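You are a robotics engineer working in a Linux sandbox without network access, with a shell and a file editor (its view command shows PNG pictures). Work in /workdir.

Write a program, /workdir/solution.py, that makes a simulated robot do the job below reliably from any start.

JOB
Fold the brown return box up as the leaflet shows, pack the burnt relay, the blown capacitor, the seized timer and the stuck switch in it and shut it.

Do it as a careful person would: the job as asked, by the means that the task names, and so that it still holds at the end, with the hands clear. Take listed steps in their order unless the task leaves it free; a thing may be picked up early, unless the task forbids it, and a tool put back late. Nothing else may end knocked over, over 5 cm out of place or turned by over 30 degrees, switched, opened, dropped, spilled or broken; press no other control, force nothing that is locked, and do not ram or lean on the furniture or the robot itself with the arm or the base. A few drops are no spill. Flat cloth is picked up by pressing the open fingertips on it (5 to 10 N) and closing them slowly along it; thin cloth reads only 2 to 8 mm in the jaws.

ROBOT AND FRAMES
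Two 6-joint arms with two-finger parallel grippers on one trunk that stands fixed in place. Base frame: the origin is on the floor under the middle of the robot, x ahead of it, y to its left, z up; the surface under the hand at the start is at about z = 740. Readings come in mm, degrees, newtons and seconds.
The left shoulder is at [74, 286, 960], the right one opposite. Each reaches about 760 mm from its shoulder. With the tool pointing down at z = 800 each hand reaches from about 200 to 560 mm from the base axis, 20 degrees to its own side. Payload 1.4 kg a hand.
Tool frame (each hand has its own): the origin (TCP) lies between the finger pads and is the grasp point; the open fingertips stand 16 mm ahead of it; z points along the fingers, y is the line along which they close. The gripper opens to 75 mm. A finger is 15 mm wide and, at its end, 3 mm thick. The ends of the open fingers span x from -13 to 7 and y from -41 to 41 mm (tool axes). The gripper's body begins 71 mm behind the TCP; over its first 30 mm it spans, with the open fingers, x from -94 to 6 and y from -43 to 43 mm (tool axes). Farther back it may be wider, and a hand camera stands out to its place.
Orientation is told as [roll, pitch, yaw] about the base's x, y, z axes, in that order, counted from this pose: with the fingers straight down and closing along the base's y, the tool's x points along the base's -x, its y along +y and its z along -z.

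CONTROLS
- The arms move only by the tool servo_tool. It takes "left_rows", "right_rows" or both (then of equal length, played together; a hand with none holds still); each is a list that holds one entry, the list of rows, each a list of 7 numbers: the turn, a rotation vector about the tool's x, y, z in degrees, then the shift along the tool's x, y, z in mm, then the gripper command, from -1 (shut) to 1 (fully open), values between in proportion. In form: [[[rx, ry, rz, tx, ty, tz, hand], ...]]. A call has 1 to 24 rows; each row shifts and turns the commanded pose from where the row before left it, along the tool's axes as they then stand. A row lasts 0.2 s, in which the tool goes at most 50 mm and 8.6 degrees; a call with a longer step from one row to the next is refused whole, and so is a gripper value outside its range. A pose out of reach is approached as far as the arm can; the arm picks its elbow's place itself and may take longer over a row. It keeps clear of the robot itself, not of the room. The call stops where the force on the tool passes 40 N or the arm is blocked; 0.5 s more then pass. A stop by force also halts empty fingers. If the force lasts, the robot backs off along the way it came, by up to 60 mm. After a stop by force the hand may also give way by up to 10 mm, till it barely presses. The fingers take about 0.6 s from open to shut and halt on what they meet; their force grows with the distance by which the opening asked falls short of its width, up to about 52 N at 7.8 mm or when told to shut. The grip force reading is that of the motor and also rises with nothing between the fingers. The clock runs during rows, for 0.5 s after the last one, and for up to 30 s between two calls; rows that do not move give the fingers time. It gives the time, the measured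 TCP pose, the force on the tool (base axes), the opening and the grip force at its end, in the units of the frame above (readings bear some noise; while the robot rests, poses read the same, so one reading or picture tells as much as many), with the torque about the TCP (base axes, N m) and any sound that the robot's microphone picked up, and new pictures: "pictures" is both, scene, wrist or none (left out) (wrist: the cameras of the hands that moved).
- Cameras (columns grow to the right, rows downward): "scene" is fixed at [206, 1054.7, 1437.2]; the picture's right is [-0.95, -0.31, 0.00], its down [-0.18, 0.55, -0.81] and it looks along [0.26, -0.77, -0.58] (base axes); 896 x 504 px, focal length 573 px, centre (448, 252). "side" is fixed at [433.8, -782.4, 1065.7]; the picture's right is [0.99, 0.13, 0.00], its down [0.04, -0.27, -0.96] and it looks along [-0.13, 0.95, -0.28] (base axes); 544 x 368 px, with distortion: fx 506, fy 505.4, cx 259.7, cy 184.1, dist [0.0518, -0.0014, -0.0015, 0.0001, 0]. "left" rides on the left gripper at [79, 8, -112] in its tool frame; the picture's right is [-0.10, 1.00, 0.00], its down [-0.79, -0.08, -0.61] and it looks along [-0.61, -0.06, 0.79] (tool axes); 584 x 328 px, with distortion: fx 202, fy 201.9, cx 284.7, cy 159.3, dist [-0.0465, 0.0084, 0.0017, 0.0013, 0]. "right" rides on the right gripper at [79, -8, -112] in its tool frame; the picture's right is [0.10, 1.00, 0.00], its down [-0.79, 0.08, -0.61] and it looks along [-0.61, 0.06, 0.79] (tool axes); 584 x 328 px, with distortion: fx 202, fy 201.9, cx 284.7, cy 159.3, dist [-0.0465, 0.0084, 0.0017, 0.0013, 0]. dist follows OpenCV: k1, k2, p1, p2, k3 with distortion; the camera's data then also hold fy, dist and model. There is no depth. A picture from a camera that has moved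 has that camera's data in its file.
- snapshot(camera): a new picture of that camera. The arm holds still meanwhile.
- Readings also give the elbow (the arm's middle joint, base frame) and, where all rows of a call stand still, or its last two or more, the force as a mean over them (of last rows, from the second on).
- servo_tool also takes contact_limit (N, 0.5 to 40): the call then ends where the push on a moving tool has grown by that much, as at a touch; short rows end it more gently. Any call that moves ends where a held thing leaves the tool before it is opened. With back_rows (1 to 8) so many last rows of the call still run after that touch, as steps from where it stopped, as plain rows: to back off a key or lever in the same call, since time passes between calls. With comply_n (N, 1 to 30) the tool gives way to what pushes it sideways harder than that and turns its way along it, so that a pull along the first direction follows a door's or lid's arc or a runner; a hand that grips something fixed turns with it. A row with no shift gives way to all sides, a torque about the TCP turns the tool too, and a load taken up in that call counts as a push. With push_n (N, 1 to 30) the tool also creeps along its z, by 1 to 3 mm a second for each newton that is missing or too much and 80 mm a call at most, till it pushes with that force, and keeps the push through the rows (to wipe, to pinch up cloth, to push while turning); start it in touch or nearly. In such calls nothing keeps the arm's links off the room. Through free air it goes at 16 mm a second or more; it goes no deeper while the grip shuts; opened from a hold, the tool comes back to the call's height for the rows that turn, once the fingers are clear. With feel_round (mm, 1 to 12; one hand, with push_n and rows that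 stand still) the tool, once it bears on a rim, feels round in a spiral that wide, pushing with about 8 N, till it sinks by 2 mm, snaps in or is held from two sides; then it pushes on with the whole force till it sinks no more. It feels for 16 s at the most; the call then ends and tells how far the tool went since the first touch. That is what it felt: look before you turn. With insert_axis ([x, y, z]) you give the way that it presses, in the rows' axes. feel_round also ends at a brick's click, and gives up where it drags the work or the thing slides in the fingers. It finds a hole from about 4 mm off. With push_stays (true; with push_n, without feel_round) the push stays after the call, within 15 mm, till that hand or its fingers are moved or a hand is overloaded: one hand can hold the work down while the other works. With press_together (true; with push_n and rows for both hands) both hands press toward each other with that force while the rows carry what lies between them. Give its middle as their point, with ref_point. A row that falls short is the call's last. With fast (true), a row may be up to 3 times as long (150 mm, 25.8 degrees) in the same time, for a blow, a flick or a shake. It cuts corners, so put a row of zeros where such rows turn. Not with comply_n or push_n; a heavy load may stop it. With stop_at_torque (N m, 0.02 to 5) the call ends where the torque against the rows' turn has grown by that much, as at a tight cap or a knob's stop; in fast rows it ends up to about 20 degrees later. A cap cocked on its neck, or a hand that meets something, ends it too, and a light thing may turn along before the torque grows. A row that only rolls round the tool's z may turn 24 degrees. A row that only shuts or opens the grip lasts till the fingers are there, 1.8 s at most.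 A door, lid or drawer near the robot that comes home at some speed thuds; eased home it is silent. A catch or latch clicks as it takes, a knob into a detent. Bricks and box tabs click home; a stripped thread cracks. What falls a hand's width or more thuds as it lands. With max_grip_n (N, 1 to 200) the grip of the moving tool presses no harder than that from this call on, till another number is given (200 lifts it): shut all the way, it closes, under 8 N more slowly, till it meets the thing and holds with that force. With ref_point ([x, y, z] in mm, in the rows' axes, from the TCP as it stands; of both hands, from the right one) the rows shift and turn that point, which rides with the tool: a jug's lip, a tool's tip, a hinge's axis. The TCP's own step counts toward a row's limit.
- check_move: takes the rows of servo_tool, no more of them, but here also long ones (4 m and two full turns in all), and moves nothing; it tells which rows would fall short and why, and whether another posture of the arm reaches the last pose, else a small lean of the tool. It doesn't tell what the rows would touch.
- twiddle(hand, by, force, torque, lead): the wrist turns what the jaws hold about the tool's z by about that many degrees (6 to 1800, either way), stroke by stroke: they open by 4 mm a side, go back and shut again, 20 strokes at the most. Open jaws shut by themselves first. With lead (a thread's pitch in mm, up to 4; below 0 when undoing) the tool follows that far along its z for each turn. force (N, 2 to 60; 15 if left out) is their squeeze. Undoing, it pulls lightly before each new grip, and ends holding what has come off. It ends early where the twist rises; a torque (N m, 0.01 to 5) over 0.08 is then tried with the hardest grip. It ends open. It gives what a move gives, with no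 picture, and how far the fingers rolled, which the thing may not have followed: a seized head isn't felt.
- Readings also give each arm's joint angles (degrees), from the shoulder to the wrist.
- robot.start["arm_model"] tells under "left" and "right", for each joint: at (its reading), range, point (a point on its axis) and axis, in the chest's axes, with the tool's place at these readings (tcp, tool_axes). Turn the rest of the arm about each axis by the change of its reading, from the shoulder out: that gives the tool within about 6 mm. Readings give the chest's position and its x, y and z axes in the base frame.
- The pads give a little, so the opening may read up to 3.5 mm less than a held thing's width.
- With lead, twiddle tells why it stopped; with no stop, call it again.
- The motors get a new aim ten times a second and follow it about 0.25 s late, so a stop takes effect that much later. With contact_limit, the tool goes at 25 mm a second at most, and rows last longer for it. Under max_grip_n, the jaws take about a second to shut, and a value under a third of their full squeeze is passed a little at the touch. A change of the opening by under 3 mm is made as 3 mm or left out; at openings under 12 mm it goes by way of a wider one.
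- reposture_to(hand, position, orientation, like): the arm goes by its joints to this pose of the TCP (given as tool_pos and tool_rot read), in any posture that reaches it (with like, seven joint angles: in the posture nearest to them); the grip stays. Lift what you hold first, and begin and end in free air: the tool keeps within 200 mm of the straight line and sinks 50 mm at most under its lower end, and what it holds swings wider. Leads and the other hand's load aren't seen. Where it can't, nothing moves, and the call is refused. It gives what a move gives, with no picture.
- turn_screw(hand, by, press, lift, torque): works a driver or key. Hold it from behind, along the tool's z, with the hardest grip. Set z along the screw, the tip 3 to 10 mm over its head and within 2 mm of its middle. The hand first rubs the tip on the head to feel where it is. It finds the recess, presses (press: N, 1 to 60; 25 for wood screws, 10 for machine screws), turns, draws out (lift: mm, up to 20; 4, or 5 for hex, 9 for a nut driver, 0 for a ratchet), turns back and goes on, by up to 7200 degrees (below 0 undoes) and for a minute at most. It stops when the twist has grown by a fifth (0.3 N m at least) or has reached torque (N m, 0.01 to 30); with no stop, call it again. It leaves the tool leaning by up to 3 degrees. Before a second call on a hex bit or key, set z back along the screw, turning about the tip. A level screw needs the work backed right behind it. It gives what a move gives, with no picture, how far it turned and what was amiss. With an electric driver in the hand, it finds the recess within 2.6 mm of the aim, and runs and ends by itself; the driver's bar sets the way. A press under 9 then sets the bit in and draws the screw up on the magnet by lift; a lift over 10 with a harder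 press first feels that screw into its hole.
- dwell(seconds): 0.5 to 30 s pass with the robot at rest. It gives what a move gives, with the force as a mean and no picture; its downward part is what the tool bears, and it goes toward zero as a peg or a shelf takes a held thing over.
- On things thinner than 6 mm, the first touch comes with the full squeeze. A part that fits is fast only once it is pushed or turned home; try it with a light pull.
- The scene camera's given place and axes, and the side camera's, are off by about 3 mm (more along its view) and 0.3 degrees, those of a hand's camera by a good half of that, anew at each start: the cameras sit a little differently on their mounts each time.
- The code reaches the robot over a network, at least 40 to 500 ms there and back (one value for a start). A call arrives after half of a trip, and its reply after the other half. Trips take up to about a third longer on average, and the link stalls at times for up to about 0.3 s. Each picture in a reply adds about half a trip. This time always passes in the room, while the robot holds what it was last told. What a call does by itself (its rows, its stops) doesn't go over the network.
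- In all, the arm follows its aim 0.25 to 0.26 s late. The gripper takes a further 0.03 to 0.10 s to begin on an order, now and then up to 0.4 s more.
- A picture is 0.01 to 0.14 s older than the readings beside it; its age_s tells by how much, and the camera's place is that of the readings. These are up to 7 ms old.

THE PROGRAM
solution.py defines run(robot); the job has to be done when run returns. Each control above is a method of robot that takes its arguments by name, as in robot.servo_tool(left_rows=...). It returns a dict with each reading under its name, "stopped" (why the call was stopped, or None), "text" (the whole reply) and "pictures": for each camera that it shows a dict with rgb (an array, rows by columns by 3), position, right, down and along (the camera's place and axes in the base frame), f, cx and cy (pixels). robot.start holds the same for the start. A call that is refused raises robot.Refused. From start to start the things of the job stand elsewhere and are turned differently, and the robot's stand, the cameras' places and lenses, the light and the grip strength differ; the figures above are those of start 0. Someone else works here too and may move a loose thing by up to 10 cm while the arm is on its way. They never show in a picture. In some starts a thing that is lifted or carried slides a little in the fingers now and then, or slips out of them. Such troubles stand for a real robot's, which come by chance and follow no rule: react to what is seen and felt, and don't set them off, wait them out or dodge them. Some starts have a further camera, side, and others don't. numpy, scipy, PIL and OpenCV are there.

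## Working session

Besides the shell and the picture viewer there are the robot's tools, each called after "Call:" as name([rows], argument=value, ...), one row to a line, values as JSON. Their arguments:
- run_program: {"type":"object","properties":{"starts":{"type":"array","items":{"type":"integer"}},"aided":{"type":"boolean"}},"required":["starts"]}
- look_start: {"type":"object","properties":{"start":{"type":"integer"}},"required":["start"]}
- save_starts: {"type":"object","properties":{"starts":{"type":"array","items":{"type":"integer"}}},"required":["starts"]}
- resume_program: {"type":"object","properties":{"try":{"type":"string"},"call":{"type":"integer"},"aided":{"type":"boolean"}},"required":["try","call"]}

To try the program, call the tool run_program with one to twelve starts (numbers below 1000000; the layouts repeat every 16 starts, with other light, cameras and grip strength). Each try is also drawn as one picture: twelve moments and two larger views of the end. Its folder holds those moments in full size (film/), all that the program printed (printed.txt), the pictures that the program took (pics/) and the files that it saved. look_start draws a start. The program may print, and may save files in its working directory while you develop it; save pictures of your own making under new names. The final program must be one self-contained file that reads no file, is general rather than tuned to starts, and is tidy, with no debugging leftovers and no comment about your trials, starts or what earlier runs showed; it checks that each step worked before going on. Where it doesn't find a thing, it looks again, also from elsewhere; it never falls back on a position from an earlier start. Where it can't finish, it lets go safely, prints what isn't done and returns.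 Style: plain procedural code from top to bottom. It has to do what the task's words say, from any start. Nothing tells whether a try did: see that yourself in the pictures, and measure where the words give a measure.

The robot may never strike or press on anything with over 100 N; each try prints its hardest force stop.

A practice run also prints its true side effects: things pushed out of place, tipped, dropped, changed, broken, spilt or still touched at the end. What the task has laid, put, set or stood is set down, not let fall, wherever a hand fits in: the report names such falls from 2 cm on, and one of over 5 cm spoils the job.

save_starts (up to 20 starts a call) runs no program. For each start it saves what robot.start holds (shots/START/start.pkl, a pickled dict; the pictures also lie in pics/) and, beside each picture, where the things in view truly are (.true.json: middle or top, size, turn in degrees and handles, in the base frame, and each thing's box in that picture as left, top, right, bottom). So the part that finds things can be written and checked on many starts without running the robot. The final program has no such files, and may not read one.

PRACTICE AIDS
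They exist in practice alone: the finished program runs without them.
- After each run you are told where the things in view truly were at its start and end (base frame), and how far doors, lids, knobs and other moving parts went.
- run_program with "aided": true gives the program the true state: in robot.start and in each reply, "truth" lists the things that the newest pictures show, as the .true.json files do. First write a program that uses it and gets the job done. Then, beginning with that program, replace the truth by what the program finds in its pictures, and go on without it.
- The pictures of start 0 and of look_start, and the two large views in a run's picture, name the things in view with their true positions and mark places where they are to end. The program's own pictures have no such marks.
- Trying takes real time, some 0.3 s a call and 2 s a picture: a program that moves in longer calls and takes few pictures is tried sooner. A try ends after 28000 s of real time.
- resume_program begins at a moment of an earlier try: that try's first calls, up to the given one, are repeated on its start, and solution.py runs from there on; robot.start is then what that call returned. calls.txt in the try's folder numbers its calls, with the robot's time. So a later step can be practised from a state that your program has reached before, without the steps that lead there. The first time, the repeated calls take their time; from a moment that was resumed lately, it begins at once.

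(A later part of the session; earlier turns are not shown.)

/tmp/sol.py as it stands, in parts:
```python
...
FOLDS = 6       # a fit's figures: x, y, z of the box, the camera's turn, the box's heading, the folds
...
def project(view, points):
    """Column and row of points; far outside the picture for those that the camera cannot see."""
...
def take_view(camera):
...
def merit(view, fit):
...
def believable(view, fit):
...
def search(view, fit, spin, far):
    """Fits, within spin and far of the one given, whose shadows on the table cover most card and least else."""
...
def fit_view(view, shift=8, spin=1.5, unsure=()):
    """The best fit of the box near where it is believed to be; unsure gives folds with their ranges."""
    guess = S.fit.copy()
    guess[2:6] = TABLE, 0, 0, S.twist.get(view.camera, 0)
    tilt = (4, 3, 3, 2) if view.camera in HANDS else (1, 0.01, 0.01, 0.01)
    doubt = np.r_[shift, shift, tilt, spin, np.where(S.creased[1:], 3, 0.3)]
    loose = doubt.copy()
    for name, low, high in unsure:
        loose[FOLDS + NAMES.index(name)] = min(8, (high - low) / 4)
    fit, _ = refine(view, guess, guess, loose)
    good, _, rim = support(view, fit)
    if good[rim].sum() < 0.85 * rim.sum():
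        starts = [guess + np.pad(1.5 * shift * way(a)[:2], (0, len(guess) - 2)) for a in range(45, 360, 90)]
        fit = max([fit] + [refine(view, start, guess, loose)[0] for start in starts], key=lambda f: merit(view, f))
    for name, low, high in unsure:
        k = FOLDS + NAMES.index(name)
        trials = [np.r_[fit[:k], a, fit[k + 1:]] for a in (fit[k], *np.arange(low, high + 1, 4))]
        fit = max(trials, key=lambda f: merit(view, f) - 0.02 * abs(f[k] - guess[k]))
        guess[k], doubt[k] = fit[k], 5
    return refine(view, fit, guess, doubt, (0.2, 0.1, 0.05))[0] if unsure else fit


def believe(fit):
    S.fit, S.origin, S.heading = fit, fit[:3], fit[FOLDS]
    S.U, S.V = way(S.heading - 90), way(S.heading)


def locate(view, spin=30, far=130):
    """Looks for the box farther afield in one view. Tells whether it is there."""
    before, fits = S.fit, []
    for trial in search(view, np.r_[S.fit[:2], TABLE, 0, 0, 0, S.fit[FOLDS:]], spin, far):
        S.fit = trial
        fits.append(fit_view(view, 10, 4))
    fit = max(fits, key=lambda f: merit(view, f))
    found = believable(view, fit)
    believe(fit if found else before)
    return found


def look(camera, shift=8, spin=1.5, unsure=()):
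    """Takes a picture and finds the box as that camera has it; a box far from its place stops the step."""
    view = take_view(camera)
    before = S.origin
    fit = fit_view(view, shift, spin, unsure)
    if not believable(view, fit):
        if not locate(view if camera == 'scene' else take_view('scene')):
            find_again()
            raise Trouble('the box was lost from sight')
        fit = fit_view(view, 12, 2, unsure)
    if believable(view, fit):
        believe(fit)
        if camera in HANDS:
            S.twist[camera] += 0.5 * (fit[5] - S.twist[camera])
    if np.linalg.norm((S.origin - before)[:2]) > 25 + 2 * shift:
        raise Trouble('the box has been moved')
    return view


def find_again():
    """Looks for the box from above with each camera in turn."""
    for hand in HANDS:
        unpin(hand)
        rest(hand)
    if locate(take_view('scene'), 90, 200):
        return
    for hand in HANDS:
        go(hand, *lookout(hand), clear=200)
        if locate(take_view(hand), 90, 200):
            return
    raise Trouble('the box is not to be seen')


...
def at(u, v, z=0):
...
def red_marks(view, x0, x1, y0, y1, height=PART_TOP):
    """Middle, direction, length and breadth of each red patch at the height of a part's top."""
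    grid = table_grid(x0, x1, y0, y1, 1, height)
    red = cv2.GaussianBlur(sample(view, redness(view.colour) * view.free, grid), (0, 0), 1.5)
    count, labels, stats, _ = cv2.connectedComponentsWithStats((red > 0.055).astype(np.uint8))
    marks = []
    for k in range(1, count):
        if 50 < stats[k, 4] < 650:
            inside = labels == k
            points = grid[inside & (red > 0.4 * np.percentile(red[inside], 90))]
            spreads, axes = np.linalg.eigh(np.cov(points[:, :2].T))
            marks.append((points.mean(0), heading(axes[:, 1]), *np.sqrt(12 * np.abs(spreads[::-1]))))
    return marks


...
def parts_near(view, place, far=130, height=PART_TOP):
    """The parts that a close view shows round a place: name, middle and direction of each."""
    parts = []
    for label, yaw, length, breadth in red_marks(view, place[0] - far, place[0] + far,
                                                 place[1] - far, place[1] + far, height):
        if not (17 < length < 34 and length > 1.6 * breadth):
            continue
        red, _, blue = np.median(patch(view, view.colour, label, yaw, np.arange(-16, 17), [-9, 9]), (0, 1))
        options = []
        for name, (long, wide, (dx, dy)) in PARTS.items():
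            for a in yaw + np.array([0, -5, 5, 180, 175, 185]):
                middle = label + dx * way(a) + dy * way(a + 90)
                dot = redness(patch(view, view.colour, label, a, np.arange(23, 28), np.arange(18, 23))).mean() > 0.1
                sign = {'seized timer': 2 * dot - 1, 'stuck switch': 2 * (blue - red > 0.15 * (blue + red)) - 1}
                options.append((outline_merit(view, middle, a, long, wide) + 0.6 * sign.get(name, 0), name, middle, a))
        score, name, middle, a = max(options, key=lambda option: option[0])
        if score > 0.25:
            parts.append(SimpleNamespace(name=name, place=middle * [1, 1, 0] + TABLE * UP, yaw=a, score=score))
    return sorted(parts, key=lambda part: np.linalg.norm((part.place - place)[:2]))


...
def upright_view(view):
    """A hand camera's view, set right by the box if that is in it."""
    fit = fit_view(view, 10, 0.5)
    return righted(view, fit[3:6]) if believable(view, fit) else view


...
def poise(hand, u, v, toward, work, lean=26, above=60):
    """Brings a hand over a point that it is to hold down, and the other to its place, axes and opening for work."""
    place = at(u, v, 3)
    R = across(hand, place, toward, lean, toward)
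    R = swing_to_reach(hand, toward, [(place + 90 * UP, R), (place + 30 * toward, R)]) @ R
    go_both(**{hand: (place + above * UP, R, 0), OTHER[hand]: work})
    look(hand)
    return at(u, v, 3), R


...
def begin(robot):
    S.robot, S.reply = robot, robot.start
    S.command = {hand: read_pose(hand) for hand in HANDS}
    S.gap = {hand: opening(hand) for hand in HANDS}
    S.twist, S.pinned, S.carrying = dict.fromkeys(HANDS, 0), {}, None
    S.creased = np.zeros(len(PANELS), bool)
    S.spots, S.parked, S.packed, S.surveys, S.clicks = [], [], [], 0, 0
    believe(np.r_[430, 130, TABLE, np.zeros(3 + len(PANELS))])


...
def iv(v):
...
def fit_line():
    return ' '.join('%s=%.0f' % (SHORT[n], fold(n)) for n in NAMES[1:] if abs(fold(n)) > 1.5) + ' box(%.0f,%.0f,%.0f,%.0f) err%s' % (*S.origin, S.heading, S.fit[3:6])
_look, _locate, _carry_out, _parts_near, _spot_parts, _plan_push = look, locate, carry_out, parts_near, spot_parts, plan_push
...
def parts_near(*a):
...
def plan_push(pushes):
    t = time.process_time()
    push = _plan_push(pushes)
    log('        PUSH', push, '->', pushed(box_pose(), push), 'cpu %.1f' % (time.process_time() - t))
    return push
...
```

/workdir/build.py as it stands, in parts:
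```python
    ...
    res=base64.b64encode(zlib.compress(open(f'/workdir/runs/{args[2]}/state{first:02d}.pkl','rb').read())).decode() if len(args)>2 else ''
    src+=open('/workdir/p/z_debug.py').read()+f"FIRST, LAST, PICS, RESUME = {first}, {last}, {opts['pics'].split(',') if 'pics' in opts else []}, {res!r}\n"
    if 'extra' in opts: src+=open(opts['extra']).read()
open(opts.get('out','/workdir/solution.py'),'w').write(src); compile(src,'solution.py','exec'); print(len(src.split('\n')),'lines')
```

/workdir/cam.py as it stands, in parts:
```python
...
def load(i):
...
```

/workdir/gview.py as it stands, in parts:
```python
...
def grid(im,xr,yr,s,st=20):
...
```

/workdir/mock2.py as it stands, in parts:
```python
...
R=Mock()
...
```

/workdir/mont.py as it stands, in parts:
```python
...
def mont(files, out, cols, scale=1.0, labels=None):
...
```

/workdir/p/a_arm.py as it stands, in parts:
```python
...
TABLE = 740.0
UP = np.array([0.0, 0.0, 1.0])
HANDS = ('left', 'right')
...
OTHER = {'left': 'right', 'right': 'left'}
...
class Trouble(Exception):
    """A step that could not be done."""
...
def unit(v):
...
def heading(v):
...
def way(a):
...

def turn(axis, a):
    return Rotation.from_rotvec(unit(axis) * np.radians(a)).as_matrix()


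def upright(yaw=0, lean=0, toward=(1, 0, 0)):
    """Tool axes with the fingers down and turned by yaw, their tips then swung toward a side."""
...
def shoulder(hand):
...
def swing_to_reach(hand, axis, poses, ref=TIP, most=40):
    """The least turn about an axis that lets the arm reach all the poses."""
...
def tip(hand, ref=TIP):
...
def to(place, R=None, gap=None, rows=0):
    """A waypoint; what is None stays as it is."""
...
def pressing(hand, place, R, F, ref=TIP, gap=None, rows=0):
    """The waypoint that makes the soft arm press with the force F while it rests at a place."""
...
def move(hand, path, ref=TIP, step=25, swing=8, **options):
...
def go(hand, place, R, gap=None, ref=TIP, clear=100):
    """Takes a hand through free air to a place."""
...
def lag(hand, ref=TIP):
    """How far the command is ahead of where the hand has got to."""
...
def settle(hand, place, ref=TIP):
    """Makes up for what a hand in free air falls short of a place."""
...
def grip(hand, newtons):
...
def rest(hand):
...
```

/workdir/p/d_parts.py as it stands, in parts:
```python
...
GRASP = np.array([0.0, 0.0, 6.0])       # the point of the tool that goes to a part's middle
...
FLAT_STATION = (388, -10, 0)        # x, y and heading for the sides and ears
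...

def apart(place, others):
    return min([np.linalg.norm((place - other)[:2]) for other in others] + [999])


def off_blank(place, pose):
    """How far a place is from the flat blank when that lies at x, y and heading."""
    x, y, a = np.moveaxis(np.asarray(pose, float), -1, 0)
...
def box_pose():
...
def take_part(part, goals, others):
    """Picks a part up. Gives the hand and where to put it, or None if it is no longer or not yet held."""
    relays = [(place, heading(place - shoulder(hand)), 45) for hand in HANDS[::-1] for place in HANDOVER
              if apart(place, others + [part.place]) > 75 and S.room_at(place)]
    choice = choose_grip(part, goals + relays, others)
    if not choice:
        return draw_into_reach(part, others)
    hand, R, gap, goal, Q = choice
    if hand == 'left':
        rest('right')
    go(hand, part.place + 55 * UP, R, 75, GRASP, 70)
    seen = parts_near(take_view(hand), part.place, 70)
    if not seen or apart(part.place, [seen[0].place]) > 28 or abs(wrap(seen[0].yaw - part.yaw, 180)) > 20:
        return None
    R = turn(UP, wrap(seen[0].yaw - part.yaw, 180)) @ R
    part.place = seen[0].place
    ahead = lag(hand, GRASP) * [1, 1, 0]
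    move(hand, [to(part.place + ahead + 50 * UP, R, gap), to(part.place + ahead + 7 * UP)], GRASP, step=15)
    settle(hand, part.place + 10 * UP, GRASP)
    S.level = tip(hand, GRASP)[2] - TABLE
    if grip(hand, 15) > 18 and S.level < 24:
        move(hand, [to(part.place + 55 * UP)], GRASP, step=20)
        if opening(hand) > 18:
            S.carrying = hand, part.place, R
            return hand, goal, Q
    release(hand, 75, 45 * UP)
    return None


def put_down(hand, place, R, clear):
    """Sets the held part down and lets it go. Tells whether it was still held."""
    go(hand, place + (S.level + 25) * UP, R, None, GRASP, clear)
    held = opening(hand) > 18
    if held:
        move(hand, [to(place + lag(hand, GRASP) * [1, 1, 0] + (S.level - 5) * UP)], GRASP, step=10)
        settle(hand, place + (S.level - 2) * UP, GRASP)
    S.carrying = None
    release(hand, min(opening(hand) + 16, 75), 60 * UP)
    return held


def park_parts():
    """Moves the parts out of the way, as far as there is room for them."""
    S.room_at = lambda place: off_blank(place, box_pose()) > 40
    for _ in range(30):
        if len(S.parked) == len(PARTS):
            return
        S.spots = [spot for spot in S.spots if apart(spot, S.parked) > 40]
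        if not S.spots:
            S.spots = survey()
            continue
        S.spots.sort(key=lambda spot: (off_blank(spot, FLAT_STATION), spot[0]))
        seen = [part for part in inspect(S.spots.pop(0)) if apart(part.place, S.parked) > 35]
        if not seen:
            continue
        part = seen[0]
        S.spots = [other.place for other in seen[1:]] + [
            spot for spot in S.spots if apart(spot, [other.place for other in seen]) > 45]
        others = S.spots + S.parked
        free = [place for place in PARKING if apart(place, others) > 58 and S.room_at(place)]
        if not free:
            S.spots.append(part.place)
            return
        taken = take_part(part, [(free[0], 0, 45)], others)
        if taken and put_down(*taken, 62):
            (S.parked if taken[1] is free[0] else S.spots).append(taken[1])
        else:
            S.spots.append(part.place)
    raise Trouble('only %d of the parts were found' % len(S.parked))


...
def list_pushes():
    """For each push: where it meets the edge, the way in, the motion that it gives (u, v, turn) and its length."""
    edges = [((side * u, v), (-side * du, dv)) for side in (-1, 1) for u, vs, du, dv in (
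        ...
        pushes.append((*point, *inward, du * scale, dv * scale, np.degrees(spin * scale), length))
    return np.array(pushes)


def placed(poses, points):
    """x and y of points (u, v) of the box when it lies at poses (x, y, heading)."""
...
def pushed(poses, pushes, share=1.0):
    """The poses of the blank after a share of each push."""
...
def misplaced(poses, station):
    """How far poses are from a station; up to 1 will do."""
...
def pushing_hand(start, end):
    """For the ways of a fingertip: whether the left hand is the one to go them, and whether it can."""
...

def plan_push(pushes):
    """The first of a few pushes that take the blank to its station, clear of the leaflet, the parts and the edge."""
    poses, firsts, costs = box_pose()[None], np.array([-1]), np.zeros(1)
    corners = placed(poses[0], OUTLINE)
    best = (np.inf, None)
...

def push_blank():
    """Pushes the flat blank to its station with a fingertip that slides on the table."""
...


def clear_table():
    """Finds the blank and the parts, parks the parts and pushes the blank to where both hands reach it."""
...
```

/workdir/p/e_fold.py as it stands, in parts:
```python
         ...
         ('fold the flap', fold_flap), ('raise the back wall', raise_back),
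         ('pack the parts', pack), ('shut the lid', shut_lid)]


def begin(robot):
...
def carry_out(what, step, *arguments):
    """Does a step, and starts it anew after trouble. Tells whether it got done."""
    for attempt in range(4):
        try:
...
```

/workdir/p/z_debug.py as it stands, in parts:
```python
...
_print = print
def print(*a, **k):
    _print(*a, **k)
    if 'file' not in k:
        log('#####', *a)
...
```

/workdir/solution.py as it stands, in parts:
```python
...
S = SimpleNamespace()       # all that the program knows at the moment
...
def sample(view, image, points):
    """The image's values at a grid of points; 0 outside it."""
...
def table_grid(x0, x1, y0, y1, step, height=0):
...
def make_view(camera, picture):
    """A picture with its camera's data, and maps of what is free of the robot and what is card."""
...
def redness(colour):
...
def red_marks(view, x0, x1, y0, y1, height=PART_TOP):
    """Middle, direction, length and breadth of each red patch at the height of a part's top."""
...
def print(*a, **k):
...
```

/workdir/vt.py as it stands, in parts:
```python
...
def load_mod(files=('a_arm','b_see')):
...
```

View /workdir/v/sv.png

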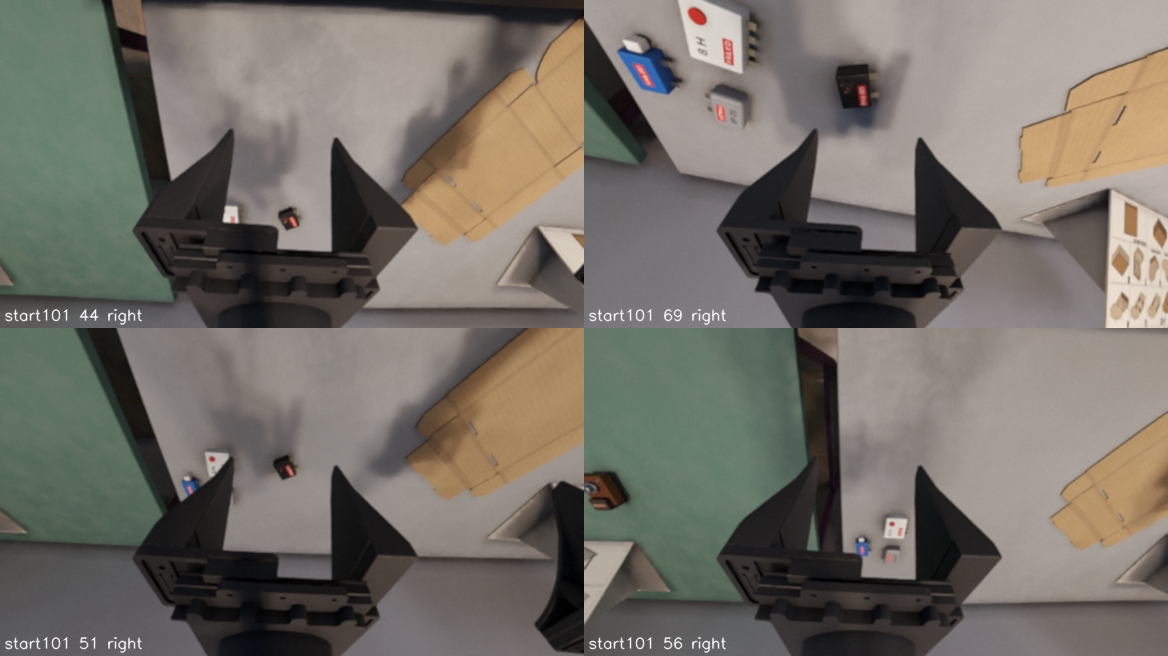

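```bash
cd /workdir && cat >> vt.py <<'EOF'
def shot(M,d,n):
    cam,r,st=pickle.load(open(f'/workdir/runs/{d}/shot{int(n):03d}.pkl','rb'))
    vars(M.S).update(st); M.S.reply=r
    return M.make_view(cam,r['pictures'][cam]),{t['name']:t for t in r.get('truth') or []}
ALL=('a_arm','b_see','c_look','d_parts','e_fold')
EOF
cat > t9.py <<'EOF'
from vt import *
M=load_mod(ALL); S=M.S
ims=[]
for d,n,c in (('049_start101',69,(540,-120)),('049_start101',51,(540,-130)),('049_start101',44,(540,-130)),('049_start101',41,(620,-270))):
    v,T=shot(M,d,n)
    g=M.table_grid(c[0]-60,c[0]+60,c[1]-60,c[1]+60,0.5,20.5)
    a=M.sample(v,v.rgb,g)[...,::-1]; red=M.sample(v,M.redness(v.colour),g)
    ims+= [a,cv2.applyColorMap(np.clip(red*600+60,0,255).astype(np.uint8),cv2.COLORMAP_JET)]
    print(n,[(m[0][:2],round(m[1]),round(m[2]),round(m[3])) for m in M.red_marks(v,c[0]-60,c[0]+60,c[1]-60,c[1]+60)], red.max())
mont(ims,'v/a.png',4,1,['']*8)
EOF
python3 t9.py; for i in 002 003 004 005 006 007 008 009 010; do echo "== $i"; tail -12 runs/${i}_*/solution.py | cut -c1-170 | head -12; done | head -90
```

```text
69 [] 0.4255632
51 [] 0.2666145
44 [] 0.2618318
41 [(array([ 638.5, -266.9]), -176, 30, 12)] 0.31666076
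== 002
    r=robot.servo_tool(right_rows=[[[0,0,-15,0,0,0,-1]]*6],pictures='both'); show('yaw',r)
    r=robot.servo_tool(right_rows=[[[0,0,0,0,0,0,1]]*3],pictures='both'); show('open',r)
    r=robot.snapshot(camera='side'); print(r['text'])
    r=robot.servo_tool(right_rows=[[[0,0,15,0,0,0,-1]]*6],pictures='both'); show('yaw',r)
    r=robot.servo_tool(right_rows=[[[0,0,0,0,0,5,-1]]*20],contact_limit=5,pictures='both'); show('touch',r); print(r['text'])
    for k in range(6):
        r=robot.servo_tool(right_rows=[[[0,0,0,0,0,3,-1]]]); show('z+3',r)
    for k in range(4):
        r=robot.servo_tool(right_rows=[[[0,0,0,0,3,0,-1]]]); show('y+3',r)
    for k in range(10):
        r=robot.servo_tool(right_rows=[[[0,0,0,0,0,-3,-1]]]); show('z-3',r)
    pickle.dump(log,open('log.pkl','wb'))
== 003
        move(right=[(arc(a,38),) for a in range(50,tgt+1,10)],step=5,pictures='both'); show('fold%d'%tgt)
        move(right=[(arc(a,38),) for a in range(tgt,29,-10)]+[(B(150,0,10),)],step=8,pictures='scene'); show('free')
        r=robot.dwell(seconds=10); r=snap(); show('later',r)
        move(right=[(arc(30,38),)])
    move(left=[(B(-50,0,150),)],right=[(B(170,0,20),),(B(200,0,150),)],pictures='scene'); show('end')
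    c=robot.start['pictures']['side']; al=np.array(c['along']); 
    al=unit(np.array([400,-420,880])-c['position'])
    for k,yw in enumerate((0,90)):
        h=unit([al[0],al[1],0]); R=ori(np.degrees(np.arctan2(h[1],h[0]))-90+yw,np.degrees(np.arcsin(al[2])),h)
        for g in (-1,1):
            move(right=[(np.array([400,-420,800.]),R,g)]); r=snap('side'); LOG.append((S.r,r))
    pickle.dump(LOG,open('log.pkl','wb'))
== 004
            move(right=[(B(141-push,0,z),)],step=2,rref=ref,pictures='wrist'); sh('z%d'%z)
        if S.T['right side']['now']>8: break
        move(right=[(B(155,0,30),)],rref=ref)
    else:
        pickle.dump(LOG,open('log.pkl','wb')); return
    snap('side')
    for tgt in (90,110,130,150):
        move(right=[(arc(a,33),) for a in range(50,tgt+1,10)],step=5,pictures='wrist',rref=ref); sh('fold%d'%tgt)
        move(right=[(B(145,0,15),)],step=8,pictures='wrist',rref=ref); sh('free')
        r=robot.dwell(seconds=10); r=snap('right'); show('later',r)
    move(left=[(B(-50,0,150),)],right=[(B(170,0,20),),(B(200,0,150),)],pictures='scene',rref=ref); show('end')
    pickle.dump(LOG,open('log.pkl','wb'))
== 005
            if S.T['right side']['now']>12: break
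        if S.T['right side']['now']>12: break
        move(right=[(B(155,0,30),)],rref=ref)
    else:
        pickle.dump(LOG,open('log.pkl','wb')); return
    snap('side')
    for tgt in (90,110,130,150):
        move(right=[(arc(a,33),) for a in range(70,tgt+1,10)],step=5,pictures='wrist',rref=ref); sh('fold%d'%tgt)
        move(right=[(B(145,0,15),)],step=8,pictures='wrist',rref=ref); sh('free')
        r=robot.dwell(seconds=10); r=snap('right'); show('later',r)
    move(left=[(B(-50,0,150),)],right=[(B(170,0,20),),(B(200,0,150),)],pictures='scene',rref=ref); show('end')
    pickle.dump(LOG,open('log.pkl','wb'))
== 006
    move(right=[push('right',B(143,0,2.7),R,-2*S.U-2*UP,ref),push('right',B(143,0,2.7),R,-F*S.U-2*UP,ref)],step=5,rref=ref,pictures='wrist'); sh('edge')
    for z in (10,20,28):
        move(right=[push('right',B(143,0,z),R,-F*S.U+2.5*UP,ref,1 if 0 else None)],step=5,rref=ref,pictures='wrist'); sh('z%d'%z)
    snap('side')
    move(right=[(B(150,0,15),R)],step=8,pictures='wrist',rref=ref); sh('free')
    move(right=[(B(180,0,15),R),(B(180,0,5),ori(S.yaw,30,-S.U),-1)],step=8,pictures='wrist',rref=ref); sh('free')
    for tgt in (60,90,110,130,150):
        move(right=[(arc(a,38),) for a in range(10,tgt+1,10)],step=6,pictures='wrist'); show('fold%d'%tgt)
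        move(right=[(arc(a,42),) for a in range(tgt,10,-20)]+[(B(145,0,8),)],step=10,pictures='wrist'); show('free')
    r=robot.dwell(seconds=30); r=snap('right'); show('later',r)
    r=robot.dwell(seconds=30); r=snap('right'); show('later',r)
    move(left=[(B(-50,0,150),)],right=[(B(170,0,20),),(B(200,0,150),)],pictures='scene',rref=ref); show('end')
== 007
    move(right=[push('right',B(143,0,2.7),R,-2*S.U-2*UP,ref),push('right',B(143,0,2.7),R,-F*S.U-2*UP,ref)],step=5,rref=ref,pictures='wrist'); sh('edge')
    for z in (4,10,16,22):
        move(right=[push('right',B(143,0,z),R,-F*S.U+2.5*UP,ref,1 if 0 else None)],step=5,rref=ref,pictures='wrist'); sh('z%d'%z)
    snap('side')
    move(right=[(B(150,0,15),R)],step=8,pictures='wrist',rref=ref); sh('free')
    move(right=[(B(180,0,15),R),(B(180,0,5),ori(S.yaw,30,-S.U),-1)],step=8,pictures='wrist',rref=ref); sh('free')
    for tgt in (60,90,110,130,150):
        move(right=[(arc(a,38),) for a in range(10,tgt+1,10)],step=6,pictures='wrist'); show('fold%d'%tgt)
        move(right=[(arc(a,42),) for a in range(tgt,10,-20)]+[(B(145,0,8),)],step=10,pictures='wrist'); show('free')
    r=robot.dwell(seconds=30); r=snap('right'); show('later',r)
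    r=robot.dwell(seconds=30); r=snap('right'); show('later',r)
    move(left=[(B(-50,0,150),)],right=[(B(170,0,20),),(B(200,0,150),)],pictures='scene',rref=ref); show('end')
== 008
    for a in (4,10,20,30,40,50):
        move(right=[push('right',arc(a,59),R,F*rad(a)+0.8*tan(a),ref)],step=5,rref=ref,pictures='wrist'); sh('a%d'%a)
    snap('side')
    move(right=[(arc(30,75),R),(arc(5,75),R)],step=8,pictures='wrist',rref=ref); sh('free')
    ref=TIP
    move(right=[(arc(5,75),ori(S.yaw+90,25,S.V),-1)],step=8,pictures='wrist',rref=ref); sh('free')
    for tgt in (70,90,110,130,150,170):
        move(right=[(arc(a,44),) for a in range(10,tgt+1,10)],step=6,pictures='wrist'); sh('fold%d'%tgt)
        move(right=[(arc(a,48),) for a in range(tgt,10,-20)]+[(arc(8,60),)],step=10,pictures='wrist'); sh('free')
    r=robot.dwell(seconds=30); r=snap('right'); take(r); show('later',r)
    r=robot.dwell(seconds=30); r=snap('right'); show('later',r)
```

View /workdir/v/a.png

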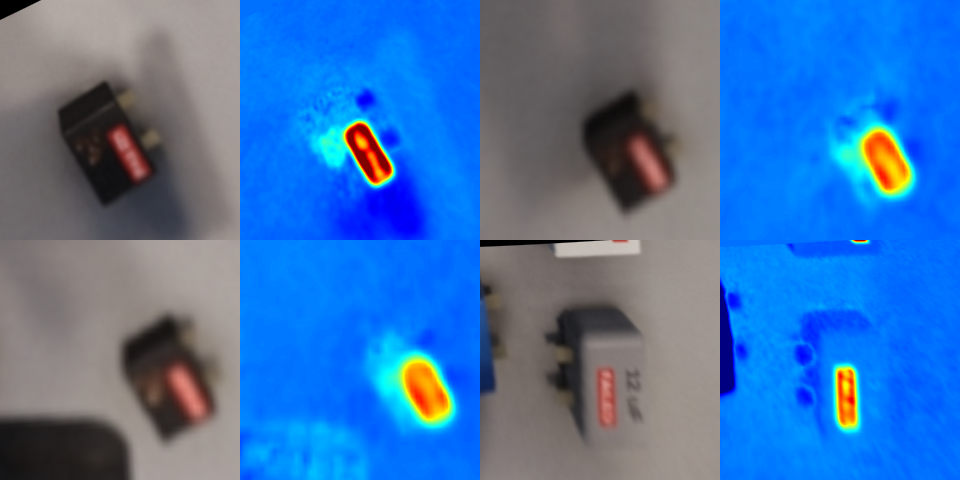

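```bash
cd /workdir && python3 - <<'EOF'
s=open('p/c_look.py').read()
a=s.index("    count, labels, stats, _ = cv2.connectedComponentsWithStats((red > 0.055)"); b=s.index("    return marks")
s=s[:a]+"""    cores = red > np.maximum(0.055, 0.5 * cv2.dilate(red, np.ones((25, 25))))
    count, labels, stats, _ = cv2.connectedComponentsWithStats(cores.astype(np.uint8))
    marks = []
    for k in range(1, count):
        if 45 < stats[k, 4] < 750:
            points = grid[labels == k]
            spreads, axes = np.linalg.eigh(np.cov(points[:, :2].T))
            marks.append((points.mean(0), heading(axes[:, 1]), *np.sqrt(12 * np.abs(spreads[::-1]))))
"""+s[b:]
s=s.replace("17 < length < 34 and length > 1.6 * breadth","17 < length < 38 and length > 1.5 * breadth")
a=s.index("def believe(fit)"); b=s.index("def find_again")
s=s[:a]+'''def believe(fit):
    S.fit, S.origin, S.heading = fit, fit[:3], fit[FOLDS]
    S.U, S.V = way(S.heading - 90), way(S.heading)


def go_by(camera):
    """Shifts the believed place of the box to where a camera has it: each camera and its hand are a little off."""
    believe(np.r_[S.fit[:2] + S.offset[camera][:2] - S.offset[S.camera][:2], TABLE + S.offset[camera][2], S.fit[3:]])
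    S.camera = camera


def locate(view, spin=30, far=130):
    """Looks for the box farther afield in one view. Tells whether it is there."""
    go_by(view.camera)
    before, fits = S.fit, []
    for trial in search(view, np.r_[S.fit[:3], 0, 0, 0, S.fit[FOLDS:]], spin, far):
        S.fit = trial
        fits.append(fit_view(view, 10, 4))
    fit = max(fits, key=lambda f: merit(view, f))
    found = believable(view, fit)
    believe(fit if found else before)
    return found


def look(camera, shift=8, spin=1.5, unsure=()):
    """Takes a picture and finds the box as that camera has it; a box far from its place stops the step."""
    view = take_view(camera)
    share = (0.5 if camera in S.compared else 1) * (camera != S.camera)
    shift = shift if camera in S.compared else 16
    go_by(camera)
    before = S.origin
    fit = fit_view(view, shift, spin, unsure)
    if not believable(view, fit):
        if not locate(take_view('scene')):
            find_again()
            raise Trouble('the box was lost from sight')
        go_by(camera)
        fit = fit_view(view, 14, 2, unsure)
    if believable(view, fit):
        believe(fit)
    if apart(S.origin, [before]) > 25 + 2 * shift:
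        raise Trouble('the box has been moved')
    S.offset[camera] += (S.origin - before) * [share, share, 0.5]
    S.twist[camera] += 0.5 * (S.fit[5] - S.twist[camera])
    S.compared.add(camera)
    return view


'''+s[b:]
s=s.replace("""    guess[2:6] = TABLE, 0, 0, S.twist.get(view.camera, 0)
    tilt = (4, 3, 3, 2)""","""    guess[2:6] = TABLE + S.offset[view.camera][2], 0, 0, S.twist.get(view.camera, 0)
    tilt = (5, 3, 3, 2)""")
s=s.replace("fit = fit_view(view, 10, 0.5)","fit = fit_view(view, 14, 0.5)")
open('p/c_look.py','w').write(s)

s=open('p/e_fold.py').read()
s=s.replace("""    S.creased = np.zeros""","""    S.camera, S.compared, S.offset = 'scene', set(), {camera: np.zeros(3) for camera in ('scene', *HANDS)}
    S.creased = np.zeros""")
s=s.replace("""    look(hand)
    return at(u, v, 3), R""","""    look(hand)
    return at(u, v, 3), R""")
open('p/e_fold.py','w').write(s)

s=open('p/d_parts.py').read()
s=s.replace('''def apart(place, others):
    return min([np.linalg.norm((place - other)[:2]) for other in others] + [999])


''','')
s=s.replace("""    move(hand, [to(part.place + ahead + 50 * UP, R, gap), to(part.place + ahead + 7 * UP)], GRASP, step=15)
    settle(hand, part.place + 10 * UP, GRASP)
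    S.level = tip(hand, GRASP)[2] - TABLE
""","""    move(hand, [to(part.place + ahead + 50 * UP, R, gap), to(part.place + ahead + 26 * UP),
                to(part.place + ahead + 6 * UP, rows=4)], GRASP, step=15)
    S.level = tip(hand, GRASP)[2] - TABLE
    settle(hand, part.place + S.level * UP, GRASP)
""")
s=s.replace("grip(hand, 15) > 18 and S.level < 24","grip(hand, 15) > 18 and S.level < 27")
s=s.replace("""        move(hand, [to(place + lag(hand, GRASP) * [1, 1, 0] + (S.level - 5) * UP)], GRASP, step=10)
        settle(hand, place + (S.level - 2) * UP, GRASP)
""","""        move(hand, [to(place + lag(hand, GRASP) * [1, 1, 0] + (S.level - 12) * UP)], GRASP, step=7)
""")
s=s.replace("apart(spot, S.parked) > 40","apart(spot, S.parked) > 45").replace("apart(part.place, S.parked) > 35","apart(part.place, S.parked) > 45")
s=s.replace('''    """For each push: where it meets the edge, the way in, the motion that it gives (u, v, turn) and its length."""''',
'''    """Pushes on the blank's edge, which turn it, and drags on its face, which don't.

    For each: the point that it acts on, the way in from the edge, the motion (u, v, turn) and its length."""''')
s=s.replace("""    return np.array(pushes)
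""","""    home = np.array([S.U, S.V])[:, :2] @ (FLAT_STATION - box_pose())[:2]
    shifts = [home] + [length * way(a)[:2] for length in (45, 100, 180) for a in range(0, 360, 24)]
    for point, shift in product(((0, 0), (0, 205), (-60, 0), (60, 0), (0, -55)), shifts):
        pushes.append((*point, 0, 0, *shift, 0, np.linalg.norm(shift)))
    return np.array(pushes)
""")
s=s.replace("""def plan_push(pushes):
""","""def plan_push():
""").replace("""    poses, firsts, costs = box_pose()[None], np.array([-1]), np.zeros(1)
""","""    pushes, poses, firsts, costs = list_pushes(), box_pose()[None], np.array([-1]), np.zeros(1)
""")
a=s.index("def push_blank"); b=s.index("def clear_table")
s=s[:a]+'''def push_points(push):
    """The way of the fingertip through a push or a drag."""
    points = [placed(box_pose(), push[:2] - 30 * push[2:4])]
    points += [placed(pushed(box_pose(), push, share), push[:2] + 4 * push[2:4]) for share in (0.05, 0.25, 0.5, 0.75, 1)]
    return [np.array([*point, TABLE]) for point in points]


def push_blank():
    """Takes the flat blank to its station, with a fingertip that slides on the table or presses on the card."""
    for _ in range(16):
        if misplaced(box_pose(), FLAT_STATION) < 1:
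            return
        push = plan_push()
        points = push_points(push)
        hand = 'left' if pushing_hand(points[0][:2], points[-1][:2])[0] else 'right'
        outs = [point - shoulder(hand) for point in points]
        axes = [upright(heading(out), np.interp(np.linalg.norm(out), [400, 570], [6, 30]), out) for out in outs]
        axes = [swing_to_reach(hand, R[:, 1], [(p, R), (p + 60 * UP, R)]) @ R for p, R in zip(points, axes)]
        rest(OTHER[hand])
        go(hand, points[0] + 70 * UP, axes[0], 0, clear=70)
        look(hand)
        points, ahead = push_points(push), lag(hand) * [1, 1, 0]
        move(hand, [to(points[0] + ahead + 18 * UP), to(points[0] + ahead - 12 * UP, rows=4)])
        depth, onward = (tip(hand)[2] - TABLE) * UP, unit(points[-1] - points[-2])
        move(hand, [pressing(hand, point + depth, R, 3 * onward - 4 * UP) for point, R in zip(points, axes)], step=14)
        move(hand, [to(tip(hand) - 4 * onward + 15 * UP, axes[-1]), to(tip(hand) - 10 * onward + 90 * UP)])
        S.fit[[0, 1, FOLDS]] = pushed(box_pose(), push)
        if not locate(take_view('scene'), 25, 130):
            find_again()
        go_by(hand)
    raise Trouble('the blank would not go into place')


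'''+s[b:]
open('p/d_parts.py','w').write(s)
s=open('p/a_arm.py').read()
s=s.replace("""def turn(axis, a):""","""def apart(place, others):
    \"\"\"How far a place is from the nearest of some others, as seen from above.\"\"\"
    return min([np.linalg.norm((place - other)[:2]) for other in others] + [999])


def turn(axis, a):""")
open('p/a_arm.py','w').write(s)
s=open('p/z_debug.py').read()
s=s.replace("def plan_push(pushes):","def plan_push():").replace("_plan_push(pushes)","_plan_push()")
s=s.replace("err%s' % (*S.origin, S.heading, S.fit[3:6])","err%s off%s' % (*S.origin, S.heading, iv(S.fit[3:6]), iv(S.offset[S.camera]))")
open('p/z_debug.py','w').write(s)
EOF
sed -i "s/vars(M.S).update(st);/vars(M.S).update({'camera':'scene','compared':set(),'offset':{c:np.zeros(3) for c in ('scene','left','right')},**st});/" vt.py
cat > t10.py <<'EOF'
from vt import *
import glob,sys,re
M=load_mod(ALL); S=M.S
tot=miss=false=wrong=0
for d in sys.argv[1:]:
    log=open(f'runs/{d}/log.txt').read()
    for n,what in re.findall(r'^(\d+) +\S*>(inspect|take_part|draw_into_reach) ',log,re.M):
        v,T=shot(M,d,n); p=M.tip(v.camera)*[1,1,0]+[0,0,740]
        seen=M.parts_near(v,p)
        for name in M.PARTS:
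            if name in T:
                c=np.array(T[name]['centre']); px=M.project(v,c[None])[0]
                if M.apart(c,[p])<90 and 30<px[1]<170:
                    tot+=1; near=[q for q in seen if M.apart(q.place,[c])<42]
                    if not near: miss+=1; print(d,n,'missed',name,px)
                    elif min(near,key=lambda q:M.apart(q.place,[c])).name!=name: wrong+=1; print(d,n,'name',name,[q.name for q in near])
        for q in seen:
            if M.apart(q.place,[np.array(T[k]['centre']) for k in M.PARTS if k in T])>55: false+=1; print(d,n,'false',q)
print(tot,miss,false,wrong)
EOF
python3 t10.py 048_start104 049_start101 049_start104 049_start111 | tail -30
python3 build.py 0 0 out=/tmp/sol.py; seq 0 15 | xargs -P2 -I{} sh -c 'python3 mock2.py {} > /tmp/mock_{}.txt 2>&1'; for i in $(seq 0 15); do cut -c1-220 /tmp/mock_$i.txt | grep -v "^0:0\|^drawn\|^The box" | tr '\n' ' '; echo; done
```

```text
048_start104 21 missed burnt relay [333.6 141.3]
048_start104 30 name burnt relay ['blown capacitor']
049_start101 6 missed seized timer [290.7 127.9]
049_start104 19 missed burnt relay [333.3 139.6]
049_start104 29 name burnt relay ['blown capacitor']
049_start111 36 name blown capacitor ['burnt relay']
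70 3 0 3
1816 lines
layout 0 [341. 112.   4.] 4 time 115.89999999999999 calls 60 pics 13 pushes 1 
layout 1 [501. 103.  93.] 4 time 162.5 calls 83 pics 21 pushes 5 
layout 2 [365. 168.  -3.] 4    MOCK 4 ['park_parts', 'take_part', 'go', 'move', 'play'] right 2 (0, array([ 46.,  17., 121.,  45., 106.,  74.]), array([ 257., -103.,  825.])) time 104.50000000000003 calls 50 pics 11 pushes 1 
layout 3 [396. 269.  18.] 4 time 130.10000000000002 calls 64 pics 15 pushes 3 
layout 4 [395. 129.   0.] 4 time 105.70000000000003 calls 51 pics 11 pushes 1 
layout 5 [414. 271. 143.] 4 time 194.29999999999995 calls 95 pics 25 pushes 8 
layout 6 [305. 264. -19.] 4 time 109.89999999999999 calls 57 pics 13 pushes 2 
layout 7 [387. 219.  87.] 4 time 152.70000000000002 calls 77 pics 19 pushes 5 
layout 8 [312.  97.  -4.] 4 time 100.10000000000002 calls 50 pics 11 pushes 1 
layout 9 [347. 311.  -7.] 4 time 107.10000000000001 calls 52 pics 11 pushes 1 
layout 10 [404. 145.  14.] 4 time 103.90000000000002 calls 56 pics 13 pushes 2 
layout 11 [338. 290. -18.] 4 time 118.89999999999999 calls 58 pics 13 pushes 2 
layout 12 [482.  32. -72.] 4 time 146.39999999999998 calls 72 pics 18 pushes 4 
layout 13 [308. 142.  -7.] 4 time 99.10000000000004 calls 50 pics 11 pushes 1 
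layout 14 [396. 243.   9.] 4 time 148.9 calls 70 pics 15 pushes 2 
layout 15 [451. 243.  13.] 4 time 135.70000000000002 calls 65 pics 15 pushes 2 
```

```bash
cd /workdir && python3 - <<'EOF'
s=open('p/e_fold.py').read()
s=s.replace("for attempt in range(4):","for attempt in range(ATTEMPTS):").replace("""('shut the lid', shut_lid)]
""","""('shut the lid', shut_lid)]
ATTEMPTS = 4
""")
open('p/e_fold.py','w').write(s)
s=open('build.py').read()
s=s.replace("""    if 'extra' in opts""","""    src+=f"ATTEMPTS = {opts.get('tries',2)}\\n"
    if 'extra' in opts""")
open('build.py','w').write(s)
s=open('p/z_debug.py').read()
s=s.replace("""    _print(*a, **k)
""","""    _print(*(a if 'file' in k else [str(x)[:110] if str(x).startswith('Not done') else x for x in a]), **k)
""")
open('p/z_debug.py','w').write(s)
EOF
python3 build.py 0 99
```

```text
1818 lines
```

Call:
run_program(starts=[104,111,101], aided=true)

```text
start 104: the program ran to its end; ended at 203 s after 103 calls; force stops 0; side effects: none; picture: runs/050_start104/film.png
truly, at the start (base frame, mm): brown return box middle [312.0, 97.0, 741.0], turned -94.0 degrees; burnt relay middle [457.0, -112.0, 750.0], turned 40.0 degrees; brown return box inside top [314.0, 97.0, 743.0], turned -94.0 degrees; blown capacitor middle [372.0, -146.0, 750.0], turned 150.0 degrees; seized timer middle [378.0, -219.0, 751.0], turned -89.0 degrees; stuck switch middle [259.0, -134.0, 750.0], turned 139.0 degrees; brown return box back wall middle [418.0, 89.0, 741.0], turned to -0.0 degrees (shut 90.0, open 0.0); brown return box right side middle [303.0, -18.0, 741.0], turned to 0.0 degrees (shut 90.0, open 0.0); brown return box front wall middle [206.0, 106.0, 741.0], turned to -0.0 degrees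 (shut 90.0, open 0.0); brown return box left side middle [321.0, 213.0, 741.0], turned to 0.0 degrees (shut 90.0, open 0.0); brown return box wall top middle [178.0, 108.0, 741.0], turned to -0.0 degrees (shut 90.0, open 0.0); brown return box right back ear middle [409.0, -26.0, 741.0], turned to 0.0 degrees (shut 90.0, open 0.0); brown return box left back ear middle [426.0, 205.0, 741.0], turned to 0.0 degrees (shut 90.0, open 0.0); brown return box right front ear middle [196.0, -10.0, 741.0], turned to -0.0 degrees (shut 90.0, open 0.0); brown return box left front ear middle [214.0, 221.0, 741.0], turned to -0.0 degrees (shut 90.0, open 0.0); brown return box inner wall middle [151.0, 110.0, 741.0], turned to -0.0 degrees (shut 90.0, open 0.0)
truly, at the end (base frame, mm): brown return box middle [384.0, -9.0, 742.0], turned -88.0 degrees; burnt relay middle [542.0, -331.0, 750.0], turned -3.0 degrees; brown return box inside top [386.0, -9.0, 743.0], turned -88.0 degrees; blown capacitor middle [622.0, -260.0, 750.0], turned 176.0 degrees; seized timer middle [550.0, -261.0, 751.0], turned -4.0 degrees; stuck switch middle [625.0, -331.0, 750.0], turned -3.0 degrees; brown return box right front ear middle [282.0, -130.0, 742.0], turned to 0.1 degrees (shut 90.0, open 0.0); brown return box left front ear middle [272.0, 102.0, 746.0], turned to 0.1 degrees (shut 90.0, open 0.0); brown return box right side middle [389.0, -125.0, 742.0], turned to 0.1 degrees (shut 90.0, open 0.0); brown return box left side middle [379.0, 107.0, 746.0], turned to 9.6 degrees (shut 90.0, open 0.0); leaflet middle [610.0, 567.0, 873.0], turned -78.0 degrees; brown return box inner wall middle [223.0, -16.0, 742.0], turned to -0.0 degrees (shut 90.0, open 0.0); brown return box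 wall top middle [250.0, -15.0, 742.0], turned to -0.1 degrees (shut 90.0, open 0.0)
truly, parts that move: brown return box back wall turns from 90 (shut) to 0 (open) degrees: -0 at the start, -0 to 13.6 on the way, -0 at the end; brown return box right side turns from 90 (shut) to 0 (open) degrees: 0 at the start, 0 to 7.8 on the way, 0.1 at the end; brown return box front wall turns from 90 (shut) to 0 (open) degrees: -0 at the start, -0 to 1.2 on the way, 0.2 at the end; brown return box left side turns from 90 (shut) to 0 (open) degrees: 0 at the start, 0 to 42.3 on the way, 9.6 at the end; brown return box wall top turns from 90 (shut) to 0 (open) degrees: -0 at the start, -0.1 to -0 on the way, -0.1 at the end; brown return box right back ear turns from 90 (shut) to 0 (open) degrees: 0 at the start, -0.1 to 0.3 on the way, 0.3 at the end; brown return box left back ear turns from 90 (shut) to 0 (open) degrees: 0 at the start, 0 to 0.2 on the way, 0.2 at the end; brown return box right front ear turns from 90 (shut) to 0 (open) degrees: -0 at the start, -0 to 0.6 on the way, 0.1 at the end
Trouble when trying to raise the left side: the left side did not bend.
Trouble when trying to raise the left side: the left side did not bend.
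Not done: raise the left side, raise the right side, fold in the right front ear, fold in the right back ear, 
0:1/144s 1:76/50s FAILED  real 639

start 111: the program ran to its end; ended at 294 s after 125 calls; force stops 0; side effects: none; picture: runs/050_start111/film.png
truly, at the start (base frame, mm): brown return box middle [451.0, 243.0, 741.0], turned -77.0 degrees; burnt relay middle [502.0, -34.0, 750.0], turned 93.0 degrees; brown return box inside top [453.0, 244.0, 743.0], turned -77.0 degrees; blown capacitor middle [693.0, 48.0, 750.0], turned 150.0 degrees; seized timer middle [594.0, -156.0, 751.0], turned -165.0 degrees; stuck switch middle [411.0, -137.0, 750.0], turned -16.0 degrees; brown return box wall top middle [320.0, 214.0, 741.0], turned to -0.0 degrees (shut 90.0, open 0.0); brown return box front wall middle [348.0, 220.0, 741.0], turned to -0.0 degrees (shut 90.0, open 0.0); brown return box inner wall middle [294.0, 208.0, 741.0], turned to -0.0 degrees (shut 90.0, open 0.0); brown return box right front ear middle [372.0, 107.0, 741.0], turned to -0.0 degrees (shut 90.0, open 0.0); brown return box left front ear middle [321.0, 333.0, 741.0], turned to -0.0 degrees (shut 90.0, open 0.0); brown return box right side middle [477.0, 130.0, 741.0], turned to 0.0 degrees (shut 90.0, open 0.0); brown return box left side middle [426.0, 357.0, 741.0], turned to 0.0 degrees (shut 90.0, open 0.0); brown return box back wall middle [555.0, 267.0, 741.0], turned to -0.0 degrees (shut 90.0, open 0.0); brown return box right back ear middle [580.0, 154.0, 741.0], turned to 0.0 degrees (shut 90.0, open 0.0); brown return box left back ear middle [529.0, 380.0, 741.0], turned to 0.0 degrees (shut 90.0, open 0.0)
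truly, at the end (base frame, mm): brown return box middle [388.0, -1.0, 741.0], turned -86.0 degrees; burnt relay middle [612.0, -261.0, 750.0], turned 0.0 degrees; brown return box inside top [389.0, -1.0, 743.0], turned -86.0 degrees; blown capacitor middle [627.0, -217.0, 757.0], turned 72.0 degrees; seized timer middle [550.0, -262.0, 751.0], turned -179.0 degrees; stuck switch middle [624.0, -334.0, 750.0], turned 0.0 degrees; brown return box right front ear middle [290.0, -125.0, 742.0], turned to -0.1 degrees (shut 90.0, open 0.0); brown return box left front ear middle [272.0, 99.0, 759.0], turned to 0.1 degrees (shut 90.0, open 0.0); brown return box left side middle [379.0, 108.0, 759.0], turned to 45.6 degrees (shut 90.0, open 0.0); brown return box right side middle [397.0, -117.0, 742.0], turned to 1.1 degrees (shut 90.0, open 0.0); brown return box left back ear middle [485.0, 116.0, 759.0], turned to 0.4 degrees (shut 90.0, open 0.0)
truly, parts that move: brown return box wall top turns from 90 (shut) to 0 (open) degrees: -0 at the start, -0.1 to -0 on the way, -0.1 at the end; brown return box front wall turns from 90 (shut) to 0 (open) degrees: -0 at the start, -0 to 2 on the way, 0.5 at the end; brown return box inner wall turns from 90 (shut) to 0 (open) degrees: -0 at the start, -0 to -0 on the way, -0 at the end; brown return box right front ear turns from 90 (shut) to 0 (open) degrees: -0 at the start, -0.4 to -0 on the way, -0.1 at the end; brown return box left front ear turns from 90 (shut) to 0 (open) degrees: -0 at the start, -0 to 0.2 on the way, 0.1 at the end; brown return box right side turns from 90 (shut) to 0 (open) degrees: 0 at the start, 0 to 9.1 on the way, 1.1 at the end; brown return box left side turns from 90 (shut) to 0 (open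) degrees: 0 at the start, 0 to 80.3 on the way, 45.6 at the end; brown return box back wall turns from 90 (shut) to 0 (open) degrees: -0 at the start, -0 to 16.9 on the way, 0.9 at the end
Trouble when trying to raise the left side: the left side did not bend.
Trouble when trying to raise the left side: the left side does not stand.
Not done: raise the left side, raise the right side, fold in the right front ear, fold in the right back ear, 
0:1/188s 1:78/96s FAILED  real 936

start 101: the program ran to its end; ended at 435 s after 173 calls; force stops 0; side effects: none; picture: runs/050_start101/film.png
truly, at the start (base frame, mm): brown return box middle [414.0, 271.0, 741.0], turned 53.0 degrees; burnt relay middle [537.0, -138.0, 750.0], turned -152.0 degrees; brown return box inside top [413.0, 272.0, 743.0], turned 53.0 degrees; blown capacitor middle [316.0, -166.0, 750.0], turned 126.0 degrees; seized timer middle [339.0, 56.0, 751.0], turned 178.0 degrees; stuck switch middle [296.0, -6.0, 750.0], turned -161.0 degrees; brown return box left side middle [345.0, 177.0, 741.0], turned to 0.0 degrees (shut 90.0, open 0.0); brown return box left front ear middle [431.0, 114.0, 741.0], turned to -0.0 degrees (shut 90.0, open 0.0); brown return box front wall middle [500.0, 208.0, 741.0], turned to -0.0 degrees (shut 90.0, open 0.0); brown return box left back ear middle [260.0, 241.0, 741.0], turned to 0.0 degrees (shut 90.0, open 0.0); brown return box back wall middle [329.0, 334.0, 741.0], turned to -0.0 degrees (shut 90.0, open 0.0); brown return box wall top middle [522.0, 191.0, 741.0], turned to -0.0 degrees (shut 90.0, open 0.0); brown return box inner wall middle [544.0, 175.0, 741.0], turned to 0.0 degrees (shut 90.0, open 0.0); brown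 return box right side middle [483.0, 364.0, 741.0], turned to 0.0 degrees (shut 90.0, open 0.0); brown return box right front ear middle [570.0, 300.0, 741.0], turned to -0.0 degrees (shut 90.0, open 0.0); brown return box right back ear middle [398.0, 427.0, 741.0], turned to 0.0 degrees (shut 90.0, open 0.0)
truly, at the end (base frame, mm): brown return box middle [368.0, 121.0, 742.0], turned -105.0 degrees; burnt relay middle [537.0, -138.0, 750.0], turned -152.0 degrees; brown return box inside top [370.0, 121.0, 743.0], turned -105.0 degrees; blown capacitor middle [626.0, -263.0, 750.0], turned -4.0 degrees; seized timer middle [535.0, -264.0, 751.0], turned 176.0 degrees; stuck switch middle [590.0, -335.0, 750.0], turned -178.0 degrees; brown return box left front ear middle [295.0, 261.0, 742.0], turned to 0.3 degrees (shut 90.0, open 0.0); brown return box inner wall middle [212.0, 163.0, 742.0], turned to 0.0 degrees (shut 90.0, open 0.0); brown return box left side middle [398.0, 233.0, 742.0], turned to -0.0 degrees (shut 90.0, open 0.0); brown return box wall top middle [239.0, 156.0, 742.0], turned to 0.0 degrees (shut 90.0, open 0.0); brown return box front wall middle [266.0, 149.0, 742.0], turned to -0.0 degrees (shut 90.0, open 0.0); brown return box left back ear middle [501.0, 206.0, 742.0], turned to 0.0 degrees (shut 90.0, open 0.0); brown return box right front ear middle [235.0, 37.0, 742.0], turned to 0.0 degrees (shut 90.0, open 0.0)
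truly, parts that move: brown return box left side turns from 90 (shut) to 0 (open) degrees: 0 at the start, 0 to 0 on the way, -0 at the end; brown return box left front ear turns from 90 (shut) to 0 (open) degrees: -0 at the start, -0 to 0.4 on the way, 0.3 at the end; brown return box front wall turns from 90 (shut) to 0 (open) degrees: -0 at the start, -0 to -0 on the way, -0 at the end; brown return box left back ear turns from 90 (shut) to 0 (open) degrees: 0 at the start, 0 to 0 on the way, 0 at the end; brown return box back wall turns from 90 (shut) to 0 (open) degrees: -0 at the start, -0 to -0 on the way, -0 at the end; brown return box wall top turns from 90 (shut) to 0 (open) degrees: -0 at the start, -0 to -0 on the way, 0 at the end; brown return box inner wall turns from 90 (shut) to 0 (open) degrees: 0 at the start, 0 to 0 on the way, 0 at the end; brown return box right side turns from 90 (shut) to 0 (open) degrees: 0 at the start, 0 to 0 on the way, -0 at the end
Trouble when trying to clear the table: the blank would not go into place.
Trouble when trying to clear the table: the box is not to be seen.
Not done: clear the table, raise the left side, raise the right side, fold in the right front ear, fold in the
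0:1/426s FAILED  real 1272
```

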